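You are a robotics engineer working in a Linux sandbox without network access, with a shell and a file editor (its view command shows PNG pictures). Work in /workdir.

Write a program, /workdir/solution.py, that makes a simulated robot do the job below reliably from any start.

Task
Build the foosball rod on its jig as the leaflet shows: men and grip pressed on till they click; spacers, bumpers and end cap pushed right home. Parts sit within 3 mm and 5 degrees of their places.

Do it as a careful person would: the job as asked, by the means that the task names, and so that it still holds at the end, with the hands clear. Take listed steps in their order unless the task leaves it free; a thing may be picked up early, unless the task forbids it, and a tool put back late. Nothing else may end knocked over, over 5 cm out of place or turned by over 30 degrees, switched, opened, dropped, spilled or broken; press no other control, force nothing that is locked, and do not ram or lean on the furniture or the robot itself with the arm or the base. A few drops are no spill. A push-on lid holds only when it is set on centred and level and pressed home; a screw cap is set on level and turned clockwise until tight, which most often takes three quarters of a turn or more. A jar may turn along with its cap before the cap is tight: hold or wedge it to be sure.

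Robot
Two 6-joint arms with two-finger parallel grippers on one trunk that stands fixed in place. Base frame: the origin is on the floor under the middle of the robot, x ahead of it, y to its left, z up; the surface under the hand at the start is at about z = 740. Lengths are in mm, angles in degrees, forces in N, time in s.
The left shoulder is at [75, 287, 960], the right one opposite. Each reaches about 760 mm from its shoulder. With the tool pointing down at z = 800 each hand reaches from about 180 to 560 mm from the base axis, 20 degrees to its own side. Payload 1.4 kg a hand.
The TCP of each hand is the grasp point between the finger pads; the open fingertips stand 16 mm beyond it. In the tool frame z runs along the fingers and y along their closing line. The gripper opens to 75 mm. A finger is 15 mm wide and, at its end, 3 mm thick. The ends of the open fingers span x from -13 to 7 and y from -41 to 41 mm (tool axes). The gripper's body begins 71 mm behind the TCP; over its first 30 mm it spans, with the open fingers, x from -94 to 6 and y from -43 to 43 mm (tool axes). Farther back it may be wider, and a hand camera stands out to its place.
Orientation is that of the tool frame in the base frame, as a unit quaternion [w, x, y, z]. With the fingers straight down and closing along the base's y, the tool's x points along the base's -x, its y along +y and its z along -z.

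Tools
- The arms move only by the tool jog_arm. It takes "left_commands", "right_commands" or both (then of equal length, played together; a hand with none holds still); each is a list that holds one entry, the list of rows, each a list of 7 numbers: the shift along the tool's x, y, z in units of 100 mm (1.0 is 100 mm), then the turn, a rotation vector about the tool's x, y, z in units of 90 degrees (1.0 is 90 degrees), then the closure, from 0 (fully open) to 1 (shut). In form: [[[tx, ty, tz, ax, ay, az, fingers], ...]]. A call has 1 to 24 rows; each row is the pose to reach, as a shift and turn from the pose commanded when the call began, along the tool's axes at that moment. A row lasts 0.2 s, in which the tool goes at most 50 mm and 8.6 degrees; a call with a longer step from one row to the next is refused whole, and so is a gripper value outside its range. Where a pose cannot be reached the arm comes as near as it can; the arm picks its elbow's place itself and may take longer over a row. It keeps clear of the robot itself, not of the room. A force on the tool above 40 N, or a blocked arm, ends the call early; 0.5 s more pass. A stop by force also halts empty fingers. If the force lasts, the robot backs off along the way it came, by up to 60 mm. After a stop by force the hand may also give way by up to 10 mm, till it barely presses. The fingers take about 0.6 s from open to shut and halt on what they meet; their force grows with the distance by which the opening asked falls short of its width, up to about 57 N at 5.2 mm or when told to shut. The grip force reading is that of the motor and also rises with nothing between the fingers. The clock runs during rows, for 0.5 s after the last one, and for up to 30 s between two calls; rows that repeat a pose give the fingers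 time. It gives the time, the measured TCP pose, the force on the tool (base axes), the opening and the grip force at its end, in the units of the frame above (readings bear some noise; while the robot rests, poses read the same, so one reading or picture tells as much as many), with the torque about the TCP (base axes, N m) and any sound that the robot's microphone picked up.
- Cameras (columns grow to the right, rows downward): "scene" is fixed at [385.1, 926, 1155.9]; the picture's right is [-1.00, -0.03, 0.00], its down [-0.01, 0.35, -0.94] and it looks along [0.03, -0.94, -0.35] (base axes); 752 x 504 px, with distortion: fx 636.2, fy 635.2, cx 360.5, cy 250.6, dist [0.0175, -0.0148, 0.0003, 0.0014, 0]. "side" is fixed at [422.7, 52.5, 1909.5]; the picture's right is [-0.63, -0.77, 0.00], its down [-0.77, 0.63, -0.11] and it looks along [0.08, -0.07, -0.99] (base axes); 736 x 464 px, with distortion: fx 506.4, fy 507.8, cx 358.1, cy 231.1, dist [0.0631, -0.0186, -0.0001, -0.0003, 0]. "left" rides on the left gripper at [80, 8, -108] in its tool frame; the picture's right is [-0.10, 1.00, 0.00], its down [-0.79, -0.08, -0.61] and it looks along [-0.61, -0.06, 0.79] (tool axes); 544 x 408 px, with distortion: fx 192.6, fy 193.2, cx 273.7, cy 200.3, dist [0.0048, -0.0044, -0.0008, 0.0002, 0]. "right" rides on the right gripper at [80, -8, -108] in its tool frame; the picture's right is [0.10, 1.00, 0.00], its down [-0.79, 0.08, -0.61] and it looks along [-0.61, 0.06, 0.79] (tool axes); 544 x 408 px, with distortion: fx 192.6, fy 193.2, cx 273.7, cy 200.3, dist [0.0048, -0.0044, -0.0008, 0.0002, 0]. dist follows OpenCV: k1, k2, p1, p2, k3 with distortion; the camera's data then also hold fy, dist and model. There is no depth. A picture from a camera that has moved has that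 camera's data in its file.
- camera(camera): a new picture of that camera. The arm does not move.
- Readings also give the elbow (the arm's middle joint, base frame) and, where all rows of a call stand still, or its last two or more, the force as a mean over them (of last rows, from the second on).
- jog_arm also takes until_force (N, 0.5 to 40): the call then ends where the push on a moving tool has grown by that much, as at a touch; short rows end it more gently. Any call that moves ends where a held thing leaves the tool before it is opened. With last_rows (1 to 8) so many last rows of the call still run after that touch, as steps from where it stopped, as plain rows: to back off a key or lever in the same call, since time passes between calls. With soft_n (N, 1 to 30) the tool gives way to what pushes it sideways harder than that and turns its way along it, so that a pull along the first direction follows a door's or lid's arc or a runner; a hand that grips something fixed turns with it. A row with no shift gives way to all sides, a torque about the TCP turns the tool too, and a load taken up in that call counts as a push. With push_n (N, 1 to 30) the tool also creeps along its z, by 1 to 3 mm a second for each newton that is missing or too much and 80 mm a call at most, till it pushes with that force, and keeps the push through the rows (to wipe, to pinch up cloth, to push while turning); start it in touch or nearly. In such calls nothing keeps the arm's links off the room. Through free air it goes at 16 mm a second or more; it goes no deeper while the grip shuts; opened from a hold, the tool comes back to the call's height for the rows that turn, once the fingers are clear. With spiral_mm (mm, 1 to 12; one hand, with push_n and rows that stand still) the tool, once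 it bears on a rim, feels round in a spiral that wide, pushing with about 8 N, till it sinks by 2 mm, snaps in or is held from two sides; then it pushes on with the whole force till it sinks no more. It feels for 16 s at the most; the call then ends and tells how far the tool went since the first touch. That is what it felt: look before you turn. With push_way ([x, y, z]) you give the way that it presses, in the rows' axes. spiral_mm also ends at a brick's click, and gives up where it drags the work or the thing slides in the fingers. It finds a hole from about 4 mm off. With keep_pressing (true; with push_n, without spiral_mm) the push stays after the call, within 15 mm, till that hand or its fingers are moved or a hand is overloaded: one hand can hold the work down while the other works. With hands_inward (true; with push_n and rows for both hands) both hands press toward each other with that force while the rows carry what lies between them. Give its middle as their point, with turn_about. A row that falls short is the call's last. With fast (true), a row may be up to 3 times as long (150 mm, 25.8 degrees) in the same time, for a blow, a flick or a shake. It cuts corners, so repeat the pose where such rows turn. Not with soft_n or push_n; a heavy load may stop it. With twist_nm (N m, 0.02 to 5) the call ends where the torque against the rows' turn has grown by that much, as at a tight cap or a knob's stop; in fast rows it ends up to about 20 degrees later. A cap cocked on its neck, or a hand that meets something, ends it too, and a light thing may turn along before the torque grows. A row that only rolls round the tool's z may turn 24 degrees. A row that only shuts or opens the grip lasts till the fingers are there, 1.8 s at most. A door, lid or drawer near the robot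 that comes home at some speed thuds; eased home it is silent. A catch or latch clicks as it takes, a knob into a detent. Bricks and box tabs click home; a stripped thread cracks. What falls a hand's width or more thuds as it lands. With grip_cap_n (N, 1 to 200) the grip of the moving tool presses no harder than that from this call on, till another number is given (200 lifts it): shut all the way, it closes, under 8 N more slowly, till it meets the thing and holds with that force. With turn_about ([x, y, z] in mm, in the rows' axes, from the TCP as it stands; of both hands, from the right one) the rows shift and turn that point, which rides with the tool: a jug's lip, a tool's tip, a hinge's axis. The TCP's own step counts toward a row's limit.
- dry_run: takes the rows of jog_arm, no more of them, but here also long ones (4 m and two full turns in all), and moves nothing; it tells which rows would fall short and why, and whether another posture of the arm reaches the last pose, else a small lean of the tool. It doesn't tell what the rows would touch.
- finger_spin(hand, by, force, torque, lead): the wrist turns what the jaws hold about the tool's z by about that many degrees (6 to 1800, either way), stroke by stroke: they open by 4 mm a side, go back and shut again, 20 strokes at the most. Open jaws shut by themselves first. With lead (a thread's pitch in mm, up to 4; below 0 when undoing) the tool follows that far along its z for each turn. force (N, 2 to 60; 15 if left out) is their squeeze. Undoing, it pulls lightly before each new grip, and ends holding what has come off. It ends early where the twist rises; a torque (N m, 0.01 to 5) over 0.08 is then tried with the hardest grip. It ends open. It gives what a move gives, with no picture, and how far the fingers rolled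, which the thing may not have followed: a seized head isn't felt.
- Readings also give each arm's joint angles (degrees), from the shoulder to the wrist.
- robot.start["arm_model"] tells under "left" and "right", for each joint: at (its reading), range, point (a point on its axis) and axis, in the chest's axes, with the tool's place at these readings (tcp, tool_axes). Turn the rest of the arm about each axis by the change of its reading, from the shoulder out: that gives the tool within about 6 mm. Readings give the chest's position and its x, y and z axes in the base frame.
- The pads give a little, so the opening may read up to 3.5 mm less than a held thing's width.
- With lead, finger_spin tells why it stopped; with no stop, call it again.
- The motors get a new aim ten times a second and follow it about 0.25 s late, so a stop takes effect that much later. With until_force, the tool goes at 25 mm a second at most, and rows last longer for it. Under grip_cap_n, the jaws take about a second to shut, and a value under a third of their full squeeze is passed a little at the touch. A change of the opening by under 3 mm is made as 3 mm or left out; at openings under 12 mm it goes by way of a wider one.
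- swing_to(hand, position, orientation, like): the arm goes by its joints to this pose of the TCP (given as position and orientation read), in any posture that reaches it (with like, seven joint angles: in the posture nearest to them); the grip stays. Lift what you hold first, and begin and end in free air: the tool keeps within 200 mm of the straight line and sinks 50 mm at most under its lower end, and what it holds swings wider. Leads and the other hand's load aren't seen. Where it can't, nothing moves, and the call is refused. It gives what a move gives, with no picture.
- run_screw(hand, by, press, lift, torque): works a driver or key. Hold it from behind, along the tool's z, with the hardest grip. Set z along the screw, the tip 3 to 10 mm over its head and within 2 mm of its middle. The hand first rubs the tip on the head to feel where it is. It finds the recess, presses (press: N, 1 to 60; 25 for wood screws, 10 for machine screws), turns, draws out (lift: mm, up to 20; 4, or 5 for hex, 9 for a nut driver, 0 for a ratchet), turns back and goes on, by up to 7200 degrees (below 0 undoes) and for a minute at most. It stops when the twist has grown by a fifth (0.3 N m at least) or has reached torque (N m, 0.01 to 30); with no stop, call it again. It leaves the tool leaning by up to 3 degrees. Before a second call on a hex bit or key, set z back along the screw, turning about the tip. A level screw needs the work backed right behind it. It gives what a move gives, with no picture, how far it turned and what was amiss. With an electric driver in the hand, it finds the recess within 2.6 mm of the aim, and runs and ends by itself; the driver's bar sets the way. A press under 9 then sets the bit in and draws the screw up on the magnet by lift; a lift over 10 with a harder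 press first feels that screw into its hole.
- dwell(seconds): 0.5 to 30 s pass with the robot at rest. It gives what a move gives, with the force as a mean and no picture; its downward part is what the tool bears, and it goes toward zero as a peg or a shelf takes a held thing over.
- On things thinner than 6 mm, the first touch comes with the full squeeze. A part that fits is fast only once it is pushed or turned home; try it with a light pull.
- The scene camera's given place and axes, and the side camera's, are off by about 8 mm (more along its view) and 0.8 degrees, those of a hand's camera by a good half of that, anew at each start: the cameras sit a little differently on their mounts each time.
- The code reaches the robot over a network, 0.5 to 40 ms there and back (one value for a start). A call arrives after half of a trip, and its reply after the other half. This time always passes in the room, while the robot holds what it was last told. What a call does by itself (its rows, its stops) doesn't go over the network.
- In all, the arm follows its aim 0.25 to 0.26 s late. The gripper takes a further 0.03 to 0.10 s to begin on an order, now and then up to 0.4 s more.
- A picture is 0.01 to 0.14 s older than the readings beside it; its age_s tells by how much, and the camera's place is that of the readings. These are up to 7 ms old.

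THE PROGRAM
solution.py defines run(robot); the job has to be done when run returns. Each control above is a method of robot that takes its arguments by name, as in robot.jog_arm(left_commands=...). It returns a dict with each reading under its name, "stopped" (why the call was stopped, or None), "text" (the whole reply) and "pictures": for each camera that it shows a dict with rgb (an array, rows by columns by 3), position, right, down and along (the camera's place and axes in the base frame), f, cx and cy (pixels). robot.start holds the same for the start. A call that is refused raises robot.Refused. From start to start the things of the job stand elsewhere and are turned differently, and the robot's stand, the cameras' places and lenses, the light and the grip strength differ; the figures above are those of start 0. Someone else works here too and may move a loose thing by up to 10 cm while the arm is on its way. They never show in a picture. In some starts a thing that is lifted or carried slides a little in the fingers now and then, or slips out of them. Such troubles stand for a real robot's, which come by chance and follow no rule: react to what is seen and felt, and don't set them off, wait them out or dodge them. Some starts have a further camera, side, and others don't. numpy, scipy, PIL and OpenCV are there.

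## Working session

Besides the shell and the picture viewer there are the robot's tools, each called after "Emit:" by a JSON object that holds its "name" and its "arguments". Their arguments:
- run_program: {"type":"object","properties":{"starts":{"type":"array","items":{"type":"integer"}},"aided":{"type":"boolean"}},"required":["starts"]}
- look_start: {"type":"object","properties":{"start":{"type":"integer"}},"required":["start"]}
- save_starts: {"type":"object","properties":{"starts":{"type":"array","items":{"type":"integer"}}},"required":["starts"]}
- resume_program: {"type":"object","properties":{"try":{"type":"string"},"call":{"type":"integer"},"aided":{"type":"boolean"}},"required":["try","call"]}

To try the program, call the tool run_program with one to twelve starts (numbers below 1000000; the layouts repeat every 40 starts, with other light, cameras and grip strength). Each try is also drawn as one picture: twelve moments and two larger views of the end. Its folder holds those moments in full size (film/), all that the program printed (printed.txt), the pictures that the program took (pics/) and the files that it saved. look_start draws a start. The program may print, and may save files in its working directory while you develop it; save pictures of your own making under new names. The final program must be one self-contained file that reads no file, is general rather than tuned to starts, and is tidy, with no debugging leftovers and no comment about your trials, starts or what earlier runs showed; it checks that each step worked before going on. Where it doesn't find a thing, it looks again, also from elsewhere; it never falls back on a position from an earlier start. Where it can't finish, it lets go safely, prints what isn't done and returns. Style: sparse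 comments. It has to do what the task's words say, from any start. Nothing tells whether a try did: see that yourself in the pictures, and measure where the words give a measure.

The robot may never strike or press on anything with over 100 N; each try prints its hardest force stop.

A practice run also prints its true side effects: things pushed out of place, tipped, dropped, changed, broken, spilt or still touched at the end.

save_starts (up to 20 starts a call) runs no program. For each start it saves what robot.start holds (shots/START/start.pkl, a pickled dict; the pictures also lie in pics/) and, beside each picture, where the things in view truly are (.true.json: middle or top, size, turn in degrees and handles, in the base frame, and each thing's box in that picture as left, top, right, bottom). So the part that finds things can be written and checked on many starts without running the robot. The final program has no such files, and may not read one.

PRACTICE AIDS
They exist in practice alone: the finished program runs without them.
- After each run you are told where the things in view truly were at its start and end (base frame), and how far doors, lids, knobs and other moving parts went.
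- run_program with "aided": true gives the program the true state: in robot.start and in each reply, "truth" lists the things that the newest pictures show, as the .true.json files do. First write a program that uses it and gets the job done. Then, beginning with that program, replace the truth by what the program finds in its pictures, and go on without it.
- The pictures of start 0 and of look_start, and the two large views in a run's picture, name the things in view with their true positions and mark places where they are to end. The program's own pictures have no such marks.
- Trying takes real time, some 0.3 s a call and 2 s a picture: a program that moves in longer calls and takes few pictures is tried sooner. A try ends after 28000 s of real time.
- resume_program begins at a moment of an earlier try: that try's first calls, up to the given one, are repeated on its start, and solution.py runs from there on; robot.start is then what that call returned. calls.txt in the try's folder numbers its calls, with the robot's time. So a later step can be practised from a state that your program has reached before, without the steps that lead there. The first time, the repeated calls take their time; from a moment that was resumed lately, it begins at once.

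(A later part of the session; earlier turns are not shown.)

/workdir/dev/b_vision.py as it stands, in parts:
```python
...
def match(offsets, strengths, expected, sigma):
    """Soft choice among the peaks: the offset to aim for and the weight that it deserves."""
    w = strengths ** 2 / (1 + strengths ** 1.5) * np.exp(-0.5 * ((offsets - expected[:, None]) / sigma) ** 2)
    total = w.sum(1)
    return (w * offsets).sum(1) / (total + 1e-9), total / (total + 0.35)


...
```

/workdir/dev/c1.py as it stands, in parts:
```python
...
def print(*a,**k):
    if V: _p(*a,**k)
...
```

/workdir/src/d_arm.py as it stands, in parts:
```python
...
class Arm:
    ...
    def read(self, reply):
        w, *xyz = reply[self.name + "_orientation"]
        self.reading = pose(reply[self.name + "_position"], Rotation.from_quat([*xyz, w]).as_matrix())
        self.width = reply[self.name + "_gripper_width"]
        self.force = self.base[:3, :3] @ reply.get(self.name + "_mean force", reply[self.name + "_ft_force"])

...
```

View /workdir/v/a.png

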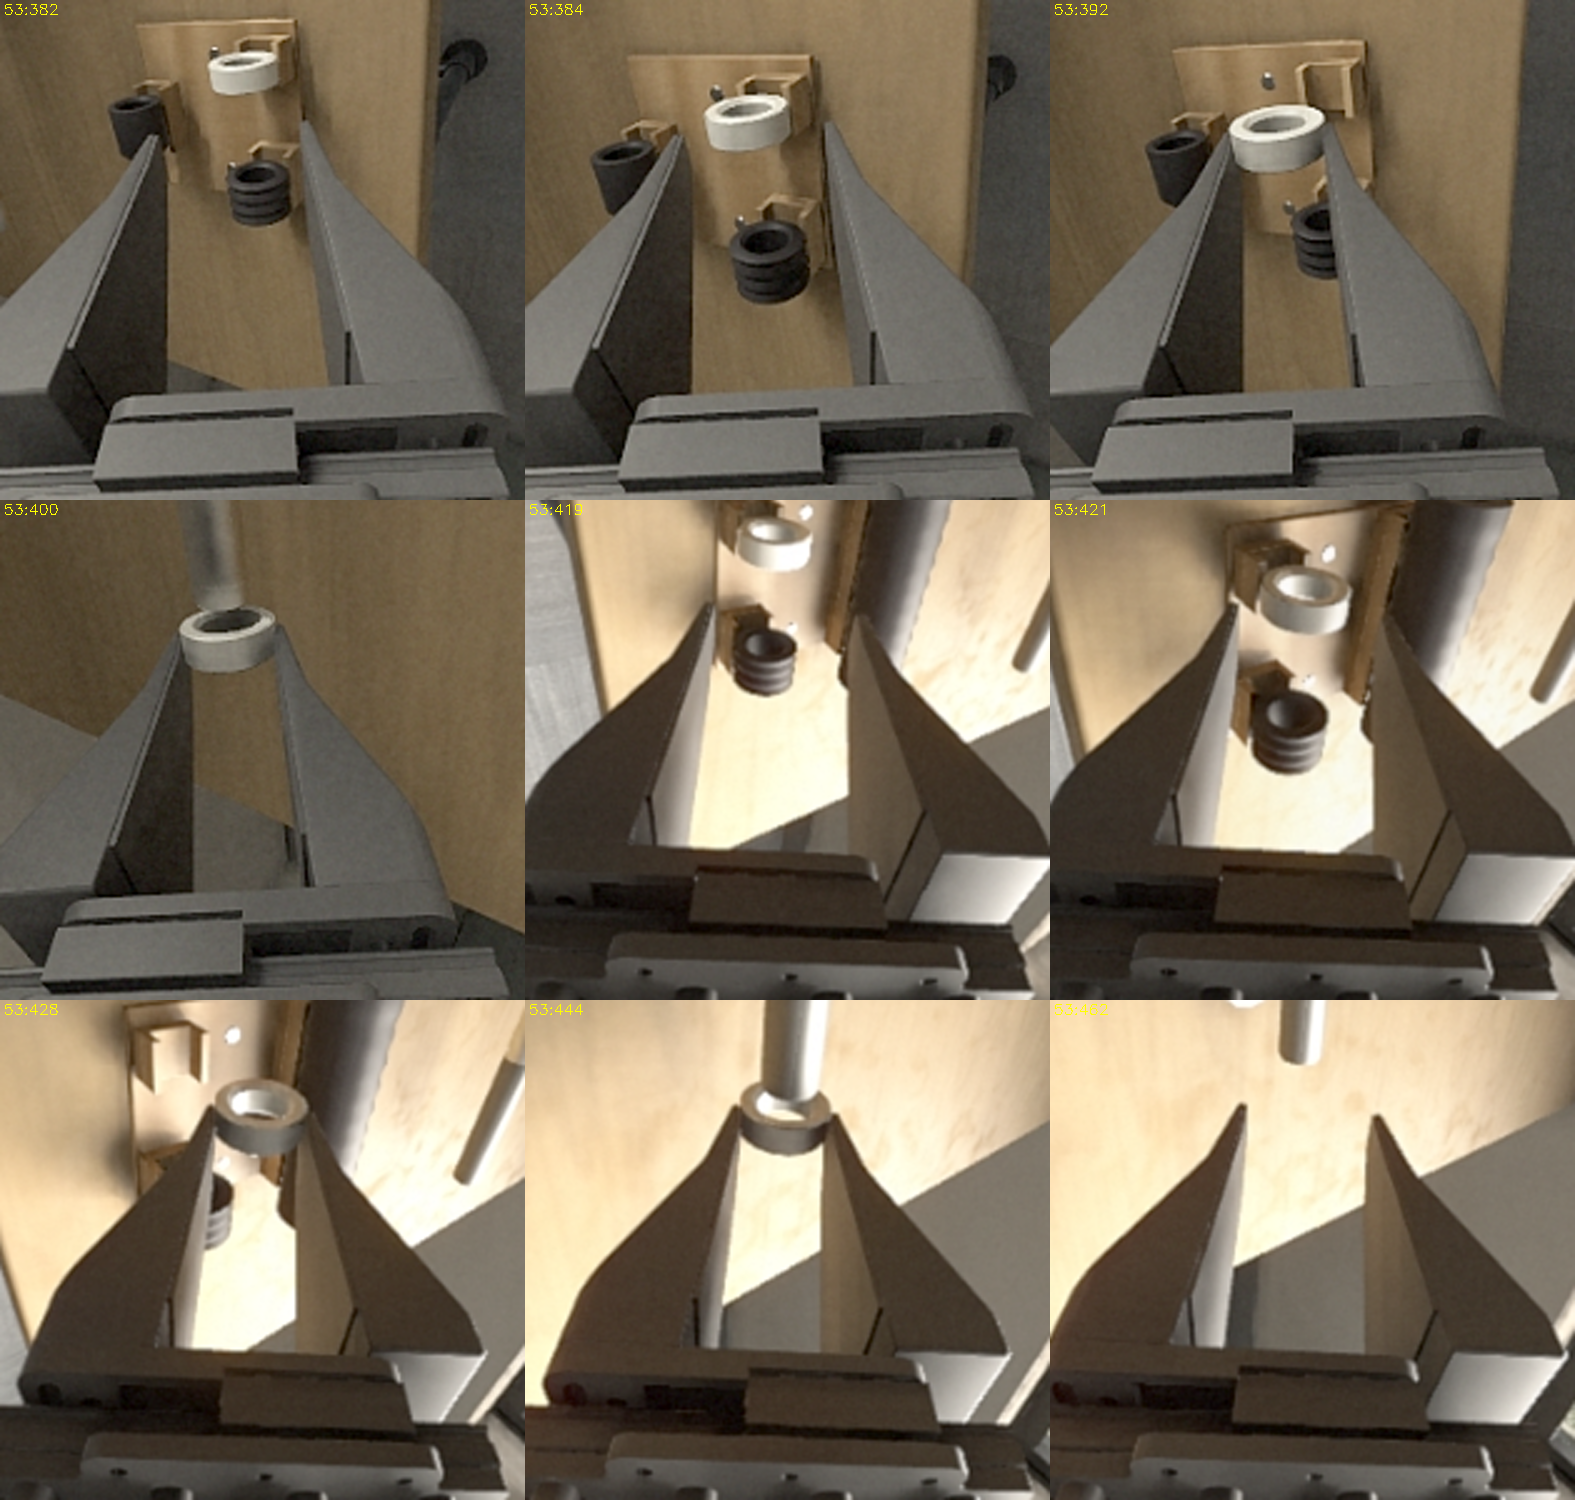

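```bash
cd /workdir; cat > dev/s7.py <<'EOF'
import glob,re,collections
out=collections.defaultdict(list)
for f in sorted(glob.glob('/workdir/runs/02[67]_*/log.txt')):
    kind=None; cur=[]
    L=open(f).read().split('\n')
    for i,l in enumerate(L):
        m=re.match(r'(spacer|bumper|cap|grip) at',l)
        if m: kind=m.group(1)
        if l.startswith('TAP'):
            if cur: out[kind,'fail'].append(cur)
            cur=[]
        m=re.match(r'\s+enter (\S+) (\S+)',l)
        if m: cur.append(float(m.group(2)))
        if l.startswith('RESULT'):
            d=[x.split()[1:4] for x in L[i+1:i+4] if 'drive' in x]
            out[kind,'ok'].append((cur,[f'{a[0]}:{a[2]}' for a in d])); cur=[]
for k in sorted(out):
    print(k,len(out[k]))
    if k[1]=='fail': print('   ',out[k])
    else:
        print('   ',sorted(round(c[0][-1]) for c in out[k]))
        print('   multi:',[c for c in out[k] if len(c[0])>1 or c[0][-1]<13.5][:14])
EOF
python3 dev/s7.py
```

```text
('bumper', 'fail') 22
    [[0.8, 2.3, 2.7], [1.8, 2.9, 3.1], [1.2, 1.2, 1.7], [1.3, 1.3, 1.7], [2.4, 2.7, 3.0], [1.5, 2.5, 2.4], [2.8, 2.8, 2.7], [0.3, 1.1, 2.4], [0.5, -0.1, 0.6], [-0.4, 0.2, 0.0], [1.4, 2.2, 2.2], [0.4, 1.0, 1.7], [0.6, 0.8, 1.2], [0.8, 1.3, 2.3], [0.8, 0.7, 1.3], [0.6, 1.1, 1.7], [1.0, 1.3, 2.4], [3.2, 4.2, 3.9], [2.7, 3.5, 4.7], [3.1, 4.3, 6.5], [3.1, 3.9, 4.8], [2.4, 3.3, 4.1]]
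('bumper', 'ok') 40
    [15, 16, 16, 16, 17, 18, 18, 18, 19, 19, 19, 19, 19, 20, 20, 20, 20, 20, 20, 20, 20, 20, 21, 22, 22, 22, 22, 22, 22, 23, 24, 24, 25, 26, 26, 26, 27, 30, 30, 33]
   multi: [([4.4, 20.2], ['0.0:178.8', '3.0:176.4', '6.0:169.6']), ([4.4, 20.1], ['0.0:168.3', '0:147.8', '0:106.3']), ([4.1, 21.8], ['0.0:171.2', '0.5:151.3', '0.5:111.1']), ([4.7, 18.6], ['0.0:176.5', '3.0:171.0', '1.8:159.4']), ([4.9, 18.9], ['0.0:180.2', '3.0:179.5', '6.0:177.7']), ([3.6, 17.7], ['0.0:179.0', '3.0:177.6', '6.0:176.8']), ([5.3, 20.3], ['0.0:171.1', '0.3:152.5', '0.4:111.2']), ([6.1, 6.7, 30.2], ['0.0:162.4', '1.3:140.8', '0.6:104.7']), ([5.2, 5.6, 19.5], ['0.0:178.8', '3.0:178.0', '6.0:177.1']), ([4.5, 23.0], ['0.0:171.0', '3.0:165.2', '2.0:149.3']), ([4.3, 4.9, 33.0], ['0.0:156.6', '0:135.7', '0.2:94.6']), ([3.7, 15.9], ['0.0:180.8', '3.0:179.9', '6.0:179.0']), ([6.0, 7.2, 26.5], ['0.0:163.9', '0.1:143.3', '0:100.3']), ([7.3, 23.5], ['0.0:20.8', '3.0:15.0', '1.5:2.8'])]
('cap', 'fail') 1
    [[1.8, 2.4, 3.6]]
('cap', 'ok') 20
    [15, 15, 15, 16, 16, 16, 17, 17, 17, 18, 18, 18, 19, 19, 20, 20, 21, 22, 23, 23]
   multi: [([5.8, 19.5], ['0.0:3.0', '3.0:2.0', '6.0:0.5']), ([5.5, 21.2], ['0.0:1.2', '3.0:0.1', '6.0:-1.4']), ([4.5, 23.0], ['0.0:-0.8', '3.0:-1.1', '6.0:-1.1']), ([11.4, 20.1], ['0.0:1.6', '3.0:0.8', '6.0:1.2']), ([8.9, 23.4], ['0.0:-1.1', '3.0:-2.7', '6.0:-3.8']), ([6.0, 19.4], ['0.0:2.5', '3.0:1.4', '6.0:0.5'])]
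('grip', 'fail') 60
    [[1.6, 1.5, 2.3], [-2.5, -1.5, -1.1], [3.3, 3.9, 4.3], [3.1, 1.1, 1.8], [2.2, 1.6, 2.5], [0.8, 1.3, 1.2], [-0.4, -0.8, -0.4], [-0.6, -1.2, -0.9], [-0.4, -0.7, -0.1], [0.6, 0.6, 0.7], [-0.0, -1.5, -1.2], [-1.2, 0.1, 0.5], [-0.6, -1.1, -0.9], [2.1, 0.9, 2.4], [-0.0, 0.2, 0.2], [-0.6, -0.8, -1.1], [-0.7, -0.7, -0.1], [0.5, 1.8, 0.4], [-0.4, -0.7, -0.2], [2.2, 2.5, 1.0], [-0.6, 0.0, -0.2], [-0.3, 0.6, 1.0], [-1.4, -1.0, 0.3], [1.4, 0.9, 1.5], [0.2, -0.5, -0.2], [0.3, -0.1, 0.3], [3.6, 3.5, 2.9], [-1.0, 0.7, -0.5], [1.4, 3.2, 1.7], [2.5, 2.1, 2.0], [1.9, 1.8, 1.6], [2.3, 2.4, 2.6], [0.8, 0.9, 2.2], [1.3, 1.5, 2.4], [1.6, 1.1, 1.8], [2.7, 2.4, 3.2], [1.0, 1.8, 1.6], [2.5, 2.8, 3.0], [-0.1, 1.2, -0.5], [0.8, 1.7, 1.9], [1.1, 0.8, 0.9], [0.6, 0.6, 2.2], [0.7, 1.1, 0.5], [2.3, 1.5, 2.3], [2.9, 2.6, 2.4], [1.8, 2.2, 2.0], [1.2, 2.1, 1.8], [1.5, 2.5, 1.5], [0.4, 0.6, 0.4], [1.2, 0.9, 2.0], [1.7, 1.4, 1.5], [0.0, 0.5, 0.8], [0.1, -0.5, 0.4], [-0.1, 1.0, 0.6], [-0.3, -0.3, 1.0], [-0.1, 1.4, 0.1], [3.8, 4.8, 4.7], [2.2, 3.1, 3.2], [2.5, 2.6, 2.9], [2.8, 3.3, 4.3]]
('grip', 'ok') 19
    [14, 15, 15, 16, 16, 17, 18, 18, 19, 19, 20, 20, 21, 21, 21, 21, 23, 23, 23]
   multi: [([5.1, 20.9], ['0.0:54.0', '3.0:50.2', '6.0:49.3']), ([6.2, 6.7, 18.2], ['0.0:58.5', '3.0:57.9', '6.0:56.1']), ([1.6, 14.2], ['0.0:61.3', '3.0:59.9', '6.0:59.1']), ([7.3, 6.7, 19.0], ['0.0:59.0', '3.0:57.8', '6.0:53.3']), ([3.5, 17.6], ['0.0:58.5', '3.0:56.9', '6.0:55.3']), ([4.3, 23.1], ['0.0:54.0', '3.0:51.0', '6.0:49.1']), ([5.2, 6.0, 20.8], ['0.0:55.5', '3.0:52.5', '6.0:52.1']), ([6.7, 20.8], ['0.0:54.8', '3.0:52.1', '6.0:47.0']), ([2.5, 16.2], ['0.0:61.5', '3.0:59.1', '6.0:57.8']), ([4.8, 19.8], ['0.0:55.5', '3.0:52.7', '6.0:49.9']), ([3.9, 21.3], ['0.0:53.3', '3.0:50.2', '6.0:47.2']), ([3.7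, 5.6, 23.2], ['0.0:52.4', '3.0:52.4', '6.0:50.2']), ([3.9, 16.2], ['0.0:61.5', '3.0:59.9', '6.0:59.3']), ([5.0, 15.2], ['0.0:64.4', '3.0:62.8', '6.0:62.3'])]
('spacer', 'fail') 10
    [[2.2, 1.8, 3.0], [2.4, 3.0, 8.2], [1.7, 0.6, 1.2], [-0.0, 0.4, 0.9], [0.9, 1.0, 1.8], [2.0, 1.9, 1.9], [2.5, 2.8, 2.7], [1.4, 2.1, 2.4], [1.9, 1.8, 1.6], [7.9, 8.1, 8.9]]
('spacer', 'ok') 42
    [10, 11, 11, 12, 12, 13, 14, 15, 15, 16, 16, 17, 17, 18, 18, 18, 18, 18, 18, 18, 19, 19, 19, 19, 20, 20, 20, 20, 20, 20, 20, 20, 20, 20, 21, 22, 22, 22, 22, 23, 28, 40]
   multi: [([10.1], ['0.0:196.6', '3.0:189.3', '0.8:177.2']), ([12.7], ['0.0:188.7', '0:169.1', '0.1:126.5']), ([9.0, 40.3], ['0.0:160.5', '0:139.8', '0:100.2']), ([11.4], ['0.0:188.0', '0:164.9', '0.1:120.4']), ([9.5, 12.0], ['0.0:197.7', '3.0:195.5', '6.0:194.2']), ([9.3, 11.7], ['0.0:198.3', '3.0:197.3', '6.0:195.8']), ([9.3, 10.6], ['0.0:200.3', '3.0:199.8', '6.0:200.2']), ([4.6, 28.0], ['0.0:172.5', '0.1:151.4', '0.0:109.3'])]
```

```bash
cd /workdir; cat src/d_arm.py
```

```text
# ---------------------------------------------------------------- one arm

# Base shift and tilt, joint offsets, joint sag, tool error, and the error that is left at this posture.
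ARM_ERRORS = np.r_[25, 25, 15, 0.7, 0.7, 1.5, 1, 1, 1, 3, 3, 3, 0, 0.2, 0.3, 0.6, 0.3, 0.3,
                   1.2, 1.2, 1.2, 0.5, 0.5, 0.5, 0.9, 0.9, 0.9, 0.15, 0.15, 0.15]
STIFFNESS = np.array([80, 80, 80, 10, 10, 10])  # N m a radian
LAG = np.array([0.1, 0.38, 0.06, 0.06, 0.2, 0.1])  # degrees that friction holds each joint back


def between(A, B, count):
    """Poses on the straight way from A to B, without A."""
    return nudged(A, np.outer(np.arange(1, count + 1) / count, gap(B, A)))


class Arm:
    """Moves a hand in the jig's frame, through a model of its readings' errors that pictures keep up to date."""

    def __init__(self, robot, name):
        self.robot, self.name, self.s = robot, name, SIDE[name]
        self.base, self.errors, self.cov = np.eye(4), np.zeros(30), np.diag(ARM_ERRORS ** 2)
        self.read(robot.start)
        self.aim, self.seen_at = self.reading, self.q
        self.opening, self.span, self.load = self.width, 0.0, 0.0
        self.held = self.taken = self.in_hand = None
        self.stay()
        self.told_mount = inv(self.reading) @ View(robot.start["pictures"][name]).pose
        self.mount, self.mount_cov = self.told_mount, spread(4, 0.45)

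    def read(self, reply):
        w, *xyz = reply[self.name + "_orientation"]
        self.reading = pose(reply[self.name + "_position"], Rotation.from_quat([*xyz, w]).as_matrix())
        self.width = reply[self.name + "_gripper_width"]
        self.force = self.base[:3, :3] @ reply.get(self.name + "_mean force", reply[self.name + "_ft_force"])

    @property
    def q(self):
        return joints(self.reading, self.s)[0]

    @property
    def tool(self):
        return self.model(self.q, self.errors)

    @property
    def outward(self):
        """The level direction from the shoulder to the hand."""
        return unit((place(self.goal) - carry(self.base, [60, 300 * self.s, 960])) * [1, 1, 0])

    def sag(self, q):
        """The lever of the hand's weight about each joint."""
        frames = links(q, self.s)
        levers = carry(frames[-1], [-40, 0, -90])[..., None, :] - np.stack([place(F) for F in frames[:6]], -2)
        return (np.cross(EZ, levers) * joint_axes(frames, self.s)).sum(-1) / 150

    def ends(self, x):
        return self.base @ twist(x[..., :6], np.array([60, 300 * self.s, 960])), twist(x[..., 18:24], ORIGIN)

    def model(self, q, x):
        base, tip = self.ends(x)
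        return nudged(base @ links(q + x[..., 6:12] + x[..., 12:18] * self.sag(q), self.s)[-1] @ tip, x[..., 24:])

    def solve(self, M):
        """The joint readings at which the tool is truly at M, and the reach to spare."""
        base, tip = self.ends(self.errors)
        q, spare = joints(inv(base) @ nudged(M, -self.errors[24:]) @ inv(tip), self.s)
        q = q - self.errors[6:12]
        return q - self.errors[12:18] * self.sag(q), spare

    def strain(self, M):
        """A cost that grows near the arm's limits and is infinite beyond them."""
        q, spare = self.solve(M)
        room = np.minimum(q - LIMITS[:, 0], LIMITS[:, 1] - q).min(-1)
        return np.where((room > 0) & (spare > 6), 8 / (spare + 1e-3) + 1 / (room + 1), np.inf)

    # -------- sight

    def view(self):
        view = View(self.robot.camera(camera=self.name)["pictures"][self.name])
        self.reading = view.pose @ inv(self.told_mount)
        return view

    def find_fingers(self, view, width):
        view.pose, bodies = self.mount, hand_bodies(np.eye(4), width)
        fit = Fit([view], bodies[:2], ORIGIN, self.mount_cov, bodies[2:])
        if fit.score > 0.35:
            self.mount, self.mount_cov = inv(fit.move) @ self.mount, fit.cov + spread(0.3, 0.05)

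    def pose_view(self, view, q, width):
        tool = self.model(q, self.errors)
        view.pose, view.hand = tool @ self.mount, hand_bodies(tool, width)
        return tool

    def locate(self, view, q, width, landmarks, others):
        """Corrects the model by how the landmarks lie in a picture taken at the joint readings q."""
        keep = np.r_[np.ones(24), np.full(6, 0.9 * np.exp(-norm(q - self.seen_at) / 25))]
        self.errors, self.seen_at = self.errors * keep, q
        self.cov = self.cov * np.outer(keep, keep) + np.diag(ARM_ERRORS ** 2 * (1 - keep ** 2))
        tool = self.pose_view(view, q, width)
        H = gap(tool, self.model(q, self.errors + np.eye(30) * 0.01)).T / 0.01
        S = H @ self.cov @ H.T
        fit = Fit([view], landmarks, place(tool), S * 1.5, riders=others)
        if fit.score > 0.3:
            gain = self.cov @ H.T @ np.linalg.inv(S)
            for _ in range(3):
                self.errors = self.errors + gain @ gap(self.model(q, self.errors), inv(fit.move) @ tool)
            self.cov = self.cov - gain @ (S - fit.cov / 1.5) @ gain.T
            self.pose_view(view, q, width)
        return fit

    # -------- motion

    def give(self, q, force):
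        """How far beyond q the soft joints have to be sent for the tool to press with that force."""
        frames = links(q, self.s)
        point = place(self.in_hand) if self.held and self.held.kind != "rod" else ORIGIN
        levers = carry(frames[-1], point)[..., None, :] - np.stack([place(F) for F in frames[:6]], -2)
        force = np.asarray(force, float) @ self.base[:3, :3]
        return np.degrees((np.cross(levers, force[..., None, :]) * joint_axes(frames, self.s)).sum(-1) / 1000 / STIFFNESS)

    def strength(self, M, way):
        """The force that way with which the tool can press at M before the arm counts as blocked."""
        return 16.3 / np.abs(self.give(self.solve(M)[0], way)).max(-1)

    def orders(self, poses, force=ORIGIN):
        """The joint angles to ask for on the way through the poses."""
        q = np.clip(self.solve(np.array(poses))[0], *(LIMITS + [-1, 1]).T)
        leads = []
        for step in np.diff(np.r_[[self.asked], q], axis=0):
            self.heading = np.clip(self.heading + step / 0.15, -1, 1)
            leads.append(self.heading * LAG)
        self.goal, self.asked = poses[-1], q[-1]
        return q + leads + self.give(q, force + EZ * self.load) + self.trim

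    def inch(self, shifts, point=ORIGIN):
        """Changes of the joint angles that shift a point of the tool a little without the shoulder, which sticks most."""
        tip, q = pose(point), self.q
        J = gap(self.model(q + np.eye(6) * 0.01, self.errors) @ tip, self.tool @ tip).T * [[100], [100], [100], [120], [120], [120]]
        return shifts @ np.linalg.solve(J.T @ J + np.diag([0.1, 900, 0.1, 0.1, 0.1, 0.1]), J[:3].T).T

    def way(self, M, step=12):
        """Poses on the straight way from where the hand was last sent to M."""
        d = gap(M, self.goal)
        return [*between(self.goal, M, int(max(norm(d[:3]) / step, norm(d[3:]) / 6)) + 1), M]

    def follow(self, poses, force=ORIGIN, wobble=0, **options):
        return play({self: self.orders(poses, force) + wobble}, **options)

    def slide(self, M, step=12, force=ORIGIN):
        return self.follow(self.way(M, step), force)

    def grip(self, opening, force=200):
        return grip([self], opening, force)

    def shut(self, force):
        """Shuts the jaws, waits till they rest and notes the span of what they hold."""
        for _ in range(5):
            self.span = self.width
            self.grip(0, force)
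            if abs(self.width - self.span) < 0.5:
                break

    def stay(self):
        """Takes the place where the hand is as the one where it should be."""
        self.goal, self.asked, self.heading, self.trim = self.tool, self.q, np.zeros(6), np.zeros(6)


def play(tracks, **options):
    """Plays joint angles, as many for each arm, as rows. Returns the last reply."""
    arms = list(tracks)
    rows, last = [], np.array([arm.aim for arm in arms])
    for aims in np.stack([links(np.array(tracks[arm]), arm.s)[-1] for arm in arms], 1):
        step = gap(aims, last)
        count = int(max(norm(step[:, :3], axis=1).max() / 47, norm(step[:, 3:], axis=1).max() / 8.3)) + 1
        rows += [nudged(last, step * (k + 1) / count) for k in range(count)]
        last = aims
    for i in range(0, len(rows), 24):
        commands = {}
        for k, arm in enumerate(arms):
            steps = inv(arm.aim) @ np.array(rows[i:i + 24])[:, k]
            closure = np.full(len(steps), np.clip(1 - arm.opening / 75, 0, 1))
            commands[arm.name + "_commands"] = [np.c_[place(steps) / 100, rotvec(steps) / 90, closure].tolist()]
        reply = arms[0].robot.jog_arm(**commands, **options)
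        for arm, aim in zip(arms, rows[i:i + 24][-1]):
            arm.read(reply)
            arm.aim = aim
            if reply["stopped"]:
                arm.aim = arm.reading
                arm.stay()
        if reply["stopped"]:
            print("  STOP", reply["stopped"][:150])  #D
            break
    return reply


def grip(arms, opening, force=200):
    for arm in arms:
        arm.opening = opening
    return play({arm: [joints(arm.aim, arm.s)[0]] for arm in arms}, grip_cap_n=force)


def move(goals, step=12, force=ORIGIN):
    """Takes the hands straight to their goals, in step with each other."""
    count = max(len(arm.way(M, step)) for arm, M in goals.items()) - 1
    return play({arm: arm.orders([*between(arm.goal, M, count), M], force) for arm, M in goals.items()})


def settle(goals, within, tries=4, point=ORIGIN):
    """Edges the hands on till that point of each is within so many mm, along each axis, of where its goal has it."""
    if max(norm(gap(M, arm.goal) * [1, 1, 1, 3, 3, 3]) for arm, M in goals.items()) > 5:
        move(goals, 6)
    for arm, M in goals.items():
        q = arm.solve(M)[0]
        arm.goal, arm.asked, arm.trim = M, q, arm.trim + arm.asked - q
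    for k in range(tries + 1):
        misses = np.array([carry(M, point) - carry(arm.tool, point) for arm, M in goals.items()])
        if k == tries or norm(misses / within, axis=1).max() < 1:
            break
        for arm, miss in zip(goals, misses):
            arm.trim = np.clip(arm.trim + arm.inch(np.clip(miss, -5, 5) * (0.8 if k == 0 else 0.6), point), -5, 5)
        play({arm: arm.orders([M]) for arm, M in goals.items()})
    print("    settle", k, misses.round(1).tolist())  #D
    if np.abs(misses).max() > 14:
        raise Trouble("the hand doesn't get where it should")
```

```bash
cd /workdir; for f in runs/02[67]_*/log.txt; do awk -v f=$f '/^(spacer|bumper|cap|grip) at/{k=$1; buf=$0} /gripped|in hand/{if(k=="spacer") buf=buf "\n" $0} /enter|bore|RESULT|drive|left at|Trouble/{ if(k=="spacer") {buf=buf "\n" $0; if ($1=="enter" && $3>8 && $3<12.5) flag=1; if ($1=="left"||$1=="Trouble"){ if(flag) print f "\n" buf; flag=0; buf=""}}}' $f; done | cut -c1-150 | grep -v "in hand 0" | head -150
```

```text
runs/026_start1/log.txt
spacer at [-185. -365.   29.] [ 0.01  1.   -0.  ] right grasp 59 cost 0.8
    gripped 25.2 0 [-0.8 -0.2 -1.2 -0.2 -0.7  0.3]
    enter 2.5 10.1 [ 0.29 -0.62 -1.49] 25.2 
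RESULT [ 0.3 -0.5 15.4] True
    drive 0.0 12 196.6 [ 1.3 -0.2 -1.2 -0.5 -0.6] [ 0.98 -1.66  0.73] 25.2 
    drive 3.0 8 189.3 [ 0.6  0.1 -0.2 -0.   0.1] [ 0.42 -1.79  0.52] 25.2 
    drive 0.8 16 177.2 [ 0.5  0.1 -1.2 -0.5 -0.2] [ 0.89 -1.72  0.05] 25.2 
    drive 0.7 32 150.2 [ 0.9  0.1 -1.2 -0.1 -0.4] [ 0.89 -1.34  0.27] 25.2 
    drive 0.3 45 111.3 [ 1.  -0.2 -1.1 -0.2 -0.5] [-0.08 -1.46  0.77] 25.2 
    drive 0.5 45 68.9 [ 0.2 -0.1 -1.4 -0.1 -0.4] [-0.07 -0.37 -0.7 ] 25.2 
    drive 0 45 29.5 [-0.1 -0.5 -1.2  0.2 -0.8] [-0.69 -1.09  0.26] 25.2 
    drive 0.1 30 7.0 [ 0.1 -0.7 -1.1  0.3 -0.4] [-1.3  -1.14  0.8 ] 25.2 
    drive 0.1 7 6.2 [ 0.1 -0.6 -1.1  0.1 -0.3] [-0.24 -0.29 -0.03] 25.2 
    drive 3.1 6 2.5 [-0.3 -0.7 -0.3  0.1  0. ] [-1.01 -3.52  1.02] 25.2 
    drive 2.5 5 2.3 [-0.  -0.7 -0.4 -0.  -0. ] [-0.62 -3.64  1.67] 25.2 
    drive 5.5 5 2.0 [-0.3 -0.7 -0.3  0.1 -0. ] [-1.14 -6.39  1.35] 25.2 
    left at [  -0.6 -262.5   47.2] True
runs/026_start30/log.txt
spacer at [-184.  362.   29.] [0.12 0.99 0.  ] left grasp 155 cost 0.9
    gripped 25.9 0 [-2.5 -0.5 -2.1 -0.6  1.   0.1]
    enter 2.5 2.2 [-1.09  1.41  0.79] 25.9 
    bore [ 2.5 -3.   2.9] [ 0.2 -3.9  7.9]
    enter 5.5 1.8 [-1.39  5.2   0.05] 25.9 
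    enter 9.0 3.0 [-0.8   8.09 -1.08] 25.9 
    enter 2.5 2.4 [-1.4  1.4 -0.4] 25.9 
    bore [ 1.2 -0.5  3. ] [ 0.4 -2.9  8. ]
    enter 5.5 3.0 [-1.2   4.79 -1.34] 25.9 
    enter 9.0 8.2 [-0.19  6.79 -0.57] 25.5 
    [pic 425]    in hand 3 0.71 116 [ -1.   -0.   -2.5  -0.5 -27.8   0.9] 0.25 0.15 0.28 0.71 0.73
Trouble with the left spacer: the hand doesn't get where it should.
runs/026_start7/log.txt
spacer at [-167. -384.   17.] [ 0.15  0.99 -0.  ] right grasp 179 cost 1.3
    gripped 25.5 0 [-2.3  0.4  2.8 -0.1 -0.5  0.1]
    [pic 536]    in hand 1 0.35 99 [-0.4 -0.1 -1.5  0.  -3.2 -0. ] 0.24 0.35 0.24 0.38 0.32
    enter 2.5 9.0 [-1.3  -1.19  0.81] 25.5 
    bore [-1.1 -1.4  9.5] [-0.2 -1.8 14.5]
    enter 5.5 40.3 [ 0.1 -0.7 -0.2] 25.5 
RESULT [ 1.5 -1.9 45.6] True
    drive 0.0 12 160.5 [ 0.3  0.6 -0.2  0.2 -0.5] [ 0.6  -0.91 -0.21] 25.5 
    drive 0 24 139.8 [-0.   0.6 -0.   0.  -0.3] [ 0.82 -0.77 -0.37] 25.5 
    drive 0 45 100.2 [-0.3  0.6 -0.1  0.1 -0.5] [-0.44 -1.63  0.23] 25.5 
    drive 0.6 45 58.8 [-0.3  0.7  0.1  0.6 -0.2] [-1.87 -1.68  0.76] 25.5 
    drive 0.7 45 14.8 [-0.8  0.8  0.2  0.6  0. ] [-0.77 -1.    0.35] 25.5 
    drive 0 15 3.3 [-0.8  0.6 -0.   0.2 -0. ] [-1.29 -0.9   0.5 ] 25.5 
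    drive 0 5 3.2 [-0.7  0.6 -0.   0.1 -0.2] [-1.81 -1.29  0.85] 25.5 
    drive 3 5 -2.8 [-1.4  0.7  0.2  0.1  0.5] [-0.65 -3.05  0.55] 25.5 
    drive 6 5 -2.9 [-1.1  0.8 -0.2  0.5  0.3] [-2.7  -7.28  1.43] 25.5 
    left at [  -0.  -260.3   47.4] True
runs/027_start39/log.txt
spacer at [-185. -365.   29.] [-0.01 -1.   -0.  ] right grasp 60 cost 0.8
    gripped 25.6 0 [-0.8 -0.4 -0.6  0.1  0.1 -0.1]
    enter 2.5 11.4 [ 1.39 -2.   -0.42] 25.6 
RESULT [ 0.3 -0.9 17.3] True
    drive 0.0 12 188.0 [-0.4 -0.7 -0.5 -0.  -0.3] [ 1.05 -0.73 -0.44] 25.6 
    drive 0 24 164.9 [-0.  -0.5 -0.5 -0.1 -0.2] [ 0.9  -1.1  -0.43] 25.6 
    drive 0.1 45 120.4 [-0.1 -0.6 -0.4  0.1 -0.2] [ 0.53 -0.27 -0.51] 25.6 
    drive 0 45 77.9 [-0.3 -0.3 -0.5  0.3 -0.2] [ 0.57 -0.75 -0.08] 25.6 
    drive 0 45 34.8 [-0.2 -0.4 -0.4  0.3 -0.3] [ 0.11 -0.11 -0.84] 25.6 
    drive 0 35 2.8 [-0.6 -0.2 -0.4  0.6 -0.4] [ 0.33 -0.2  -0.55] 25.6 
    drive 0 5 1.7 [-0.3 -0.4 -0.5  0.7 -0.4] [-1.05 -1.07  0.74] 25.6 
    drive 3 5 1.8 [-0.6 -0.4 -0.4  0.5 -0.5] [ 0.04 -4.85  0.99] 25.6 
    drive 6 5 0.8 [-0.9 -0.1 -0.1  0.5 -0.3] [ 0.04 -7.71  1.46] 25.5 
    left at [   0.  -261.    47.4] True
runs/027_start40/log.txt
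spacer at [-186. -364.   29.] [-0.02  1.    0.  ] right grasp 96 cost 1.1
    gripped 25.6 0 [-1.5  0.1 -1.1  0.6  0.6 -0.7]
    [pic 427]    in hand 1 0.37 95 [-0.1 -0.1 -0.5  0.  -2.1 -0. ] 0.32 0.37 0.33
    enter 2.5 9.5 [-0.11 -1.3   0.3 ] 25.2 
    bore [-0.1 -0.7 10.1] [-0.1 -0.6 15.1]
    enter 3.5 12.0 [ 0.29 -2.2   0.3 ] 25.2 
RESULT [ 0.2 -0.8 18. ] True
    drive 0.0 12 197.7 [ 0.5  0.6 -1.5 -0.4 -1.4] [ 0.95 -2.25 -0.28] 25.2 
    drive 3.0 8 195.5 [ 0.4 -0.  -0.7 -0.3 -0.9] [-1.81 -2.09  1.  ] 25.2 
    drive 6.0 8 194.2 [ 0.7  0.4 -0.7 -0.1 -0.8] [ 0.98 -6.1  -0.09] 25.2 
    drive 9.0 8 186.3 [-0.1  0.2  0.1  0.2 -0.1] [ 0.47 -7.4   0.11] 25.2 
    drive 6.4 16 172.7 [-0.4  0.5 -0.2  0.4 -0.7] [-0.42 -6.3  -0.19] 25.2 
    drive 5.3 32 143.2 [ 0.3  0.2 -0.6 -0.  -0.6] [-0.22 -4.6   0.31] 25.2 
    drive 3.6 45 102.4 [-0.   0.5 -0.8  0.1 -0.7] [-0.71 -3.9   0.  ] 25.2 
    drive 2.9 45 62.3 [-0.2  0.2 -0.8 -0.  -1.1] [-1.81 -2.69  0.  ] 25.2 
    drive 1.7 45 26.4 [ 0.5  0.4 -1.4  0.2 -1.1] [-1.32 -3.33  0.4 ] 25.2 
    drive 2.3 26 6.3 [-0.   0.4 -1.1  0.4 -1. ] [ 0.49 -3.    0.5 ] 25.2 
    drive 2.0 6 5.7 [-0.1  0.4 -0.8  0.1 -0.9] [-0.34 -2.34  0.05] 25.2 
    drive 5.0 6 2.6 [-0.5  0.3 -0.4  0.2 -0.4] [ 0.69 -4.28 -0.86] 25.2 
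    drive 6 5 0.2 [-0.7  0.4 -0.4  0.  -0.3] [-0.02 -5.99  0.18] 25.2 
    left at [  -0.2 -261.4   47.2] True
runs/027_start45/log.txt
spacer at [-185. -365.   29.] [ 0.01  1.   -0.  ] right grasp 11 cost 1.1
    gripped 25.2 0 [-1.1  0.9 -0.   0.3  1.7 -0.6]
    [pic 425]    in hand 1 0.40 82 [-0.3 -0.1 -1.   0.  -5.7 -0. ] 0.34 0.40 0.39
    enter 2.5 9.3 [-0.6  -1.4  -0.08] 25.2 
    bore [-1.2 -2.6 10. ] [-0.  -2.8 15. ]
    enter 3.5 11.7 [ 0.4  -1.3   0.21] 25.2 
RESULT [ 0.7 -2.8 17.3] True
    drive 0.0 12 198.3 [ 0.6  0.3 -1.4 -0.1 -1.3] [ 0.47 -2.43  0.1 ] 25.2 
    drive 3.0 8 197.3 [ 0.4  0.  -0.8 -0.2 -0.7] [-0.4  -3.29  1.14] 25.2 
    drive 6.0 8 195.8 [ 0.6 -0.3 -0.6 -0.2 -0.8] [-2.11 -4.58  1.17] 25.2 
    drive 9.0 8 193.1 [ 0.4 -0.1 -0.3  0.2 -0.8] [-0.12 -8.29  0.89] 25.2 
    left at [  -0.1 -454.2   47.3] True
runs/027_start53/log.txt
spacer at [-185. -366.   29.] [ 0.01  1.   -0.  ] right grasp 106 cost 1.1
    gripped 32.2 0 [-1.9  1.  -2.8  1.7  0.3 -0.2]
    [pic 428]    in hand 3 0.41 107 [ 3.  -0.7  2.  -0.6 -0.7 -1.1] 0.21 0.21 0.40 0.41 0.41
    enter 2.5 7.9 [ 0.05 -3.19 -0.93] 25.2 
    bore [ 1.1 -1.   9.4] [ 0.9 -0.  14.4]
    enter 3.5 8.1 [ 0.55 -3.9  -0.83] 25.2 
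    enter 3.5 8.9 [-0.63 -2.5   0.48] 25.2 
    enter 2.5 9.3 [ 1.15 -3.41 -0.53] 25.2 
    bore [-1.3 -1.5 10.9] [ 0.9 -2.  15.9]
    enter 3.5 10.6 [-0.42 -1.49 -0.61] 25.2 
RESULT [-0.7 -2.6 16.3] True
    drive 0.0 12 200.3 [-0.5 -0.7 -1.6 -0.3 -1.4] [ 0.65 -2.76 -0.69] 25.2 
    drive 3.0 8 199.8 [-0.5 -2.3 -1.   0.1 -0.9] [-0.34 -3.5   0.57] 25.2 
    drive 6.0 8 200.2 [-0.5 -2.  -0.7  0.3 -0.7] [ 1.89 -8.23  0.02] 25.2 
    drive 9.0 8 198.8 [-2.1 -3.1 -1.   0.5 -1.1] [-1.12 -9.08 -0.67] 25.2 
Trouble with the right spacer: the spacer isn't where it was expected.
```

```bash
cd /workdir; cat dev/x9.py; cat build.py; cat dev/edit1.py | head -30; grep -n "checkpoint\|^cap at\|^grip at" runs/027_start57/log.txt | tail -12; tail -5 runs/027_start57/calls.txt
```

```text
AIDED, JIG_AT = True, np.array([JX,JY,740])
def experiment(robot):
    job=restore(CP); robot.n=CPN
    left,right=job.arms
    real=job.thread
    def thread(arm):
        thing, s = arm.held, arm.s
        start = ROD_END + thing.shape.half
        for rep in range(REPS):
            try: real(arm)
            except Trouble as t: print('Trouble',t); continue
            line=arm.tool
            for k in range(8):
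                M=shifted(line,EY*(s*(start+12)-carry(line,place(arm.in_hand))[1]))
                arm.follow(arm.way(M,4)+[M]*2, s*EY*k*1.5)
                if s*carry(arm.tool,place(arm.in_hand))[1]>start+6: break
            arm.slide(shifted(M,s*EY*18))
        raise Trouble('done')
    job.thread=thread
    try: job.fit_tube(KIND,right if ARM=='right' else left)
    except Trouble as t: print('Trouble',t)
import sys,glob,re
src=''.join(open(f).read() for f in sorted(glob.glob('/workdir/src/[a-y]_*.py')))
if sys.argv[1:]==['final']:
    src=''.join(l for l in src.splitlines(True) if not l.rstrip().endswith('#D'))
else:
    src+=open('/workdir/dev/z_dev.py').read()
    for f in sys.argv[1:]: src+='\n'+open(f).read()
compile(src,'solution.py','exec')
open('/workdir/solution.py','w').write(src); print(len(src.splitlines()),'lines')
import re
def sub(path, old, new, count=1):
    s=open(path).read()
    assert s.count(old)>=1, (path, old[:60])
    assert count!=1 or s.count(old)==1, ('many', old[:60])
    open(path,'w').write(s.replace(old,new))
def between_marks(path, a, b, new):
    s=open(path).read(); i=s.index(a); j=s.index(b,i)
    open(path,'w').write(s[:i]+new+s[j:])
420:== checkpoint 359 t=522.0 cpu=43
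438:== checkpoint 376 t=546.0 cpu=46
471:== checkpoint 406 t=588.2 cpu=49
511:== checkpoint 442 t=646.1 cpu=51
551:== checkpoint 478 t=693.4 cpu=53
598:== checkpoint 523 t=752.6 cpu=55
641:== checkpoint 564 t=810.4 cpu=57
642:cap at [-121.  395.   28.] [-0. -1. -0.] left grasp 13 cost 1.2
678:== checkpoint 597 t=852.6 cpu=59
679:grip at [-121. -395.   31.] [-0.01  1.    0.  ] right grasp 106 cost 3.6
756:== checkpoint 662 t=949.7 cpu=62
762:== checkpoint 668 t=968.1 cpu=63
664 955.0 s camera
665 958.9 s jog_arm
666 964.0 s jog_arm
667 964.0 s camera
668 968.1 s jog_arm
```

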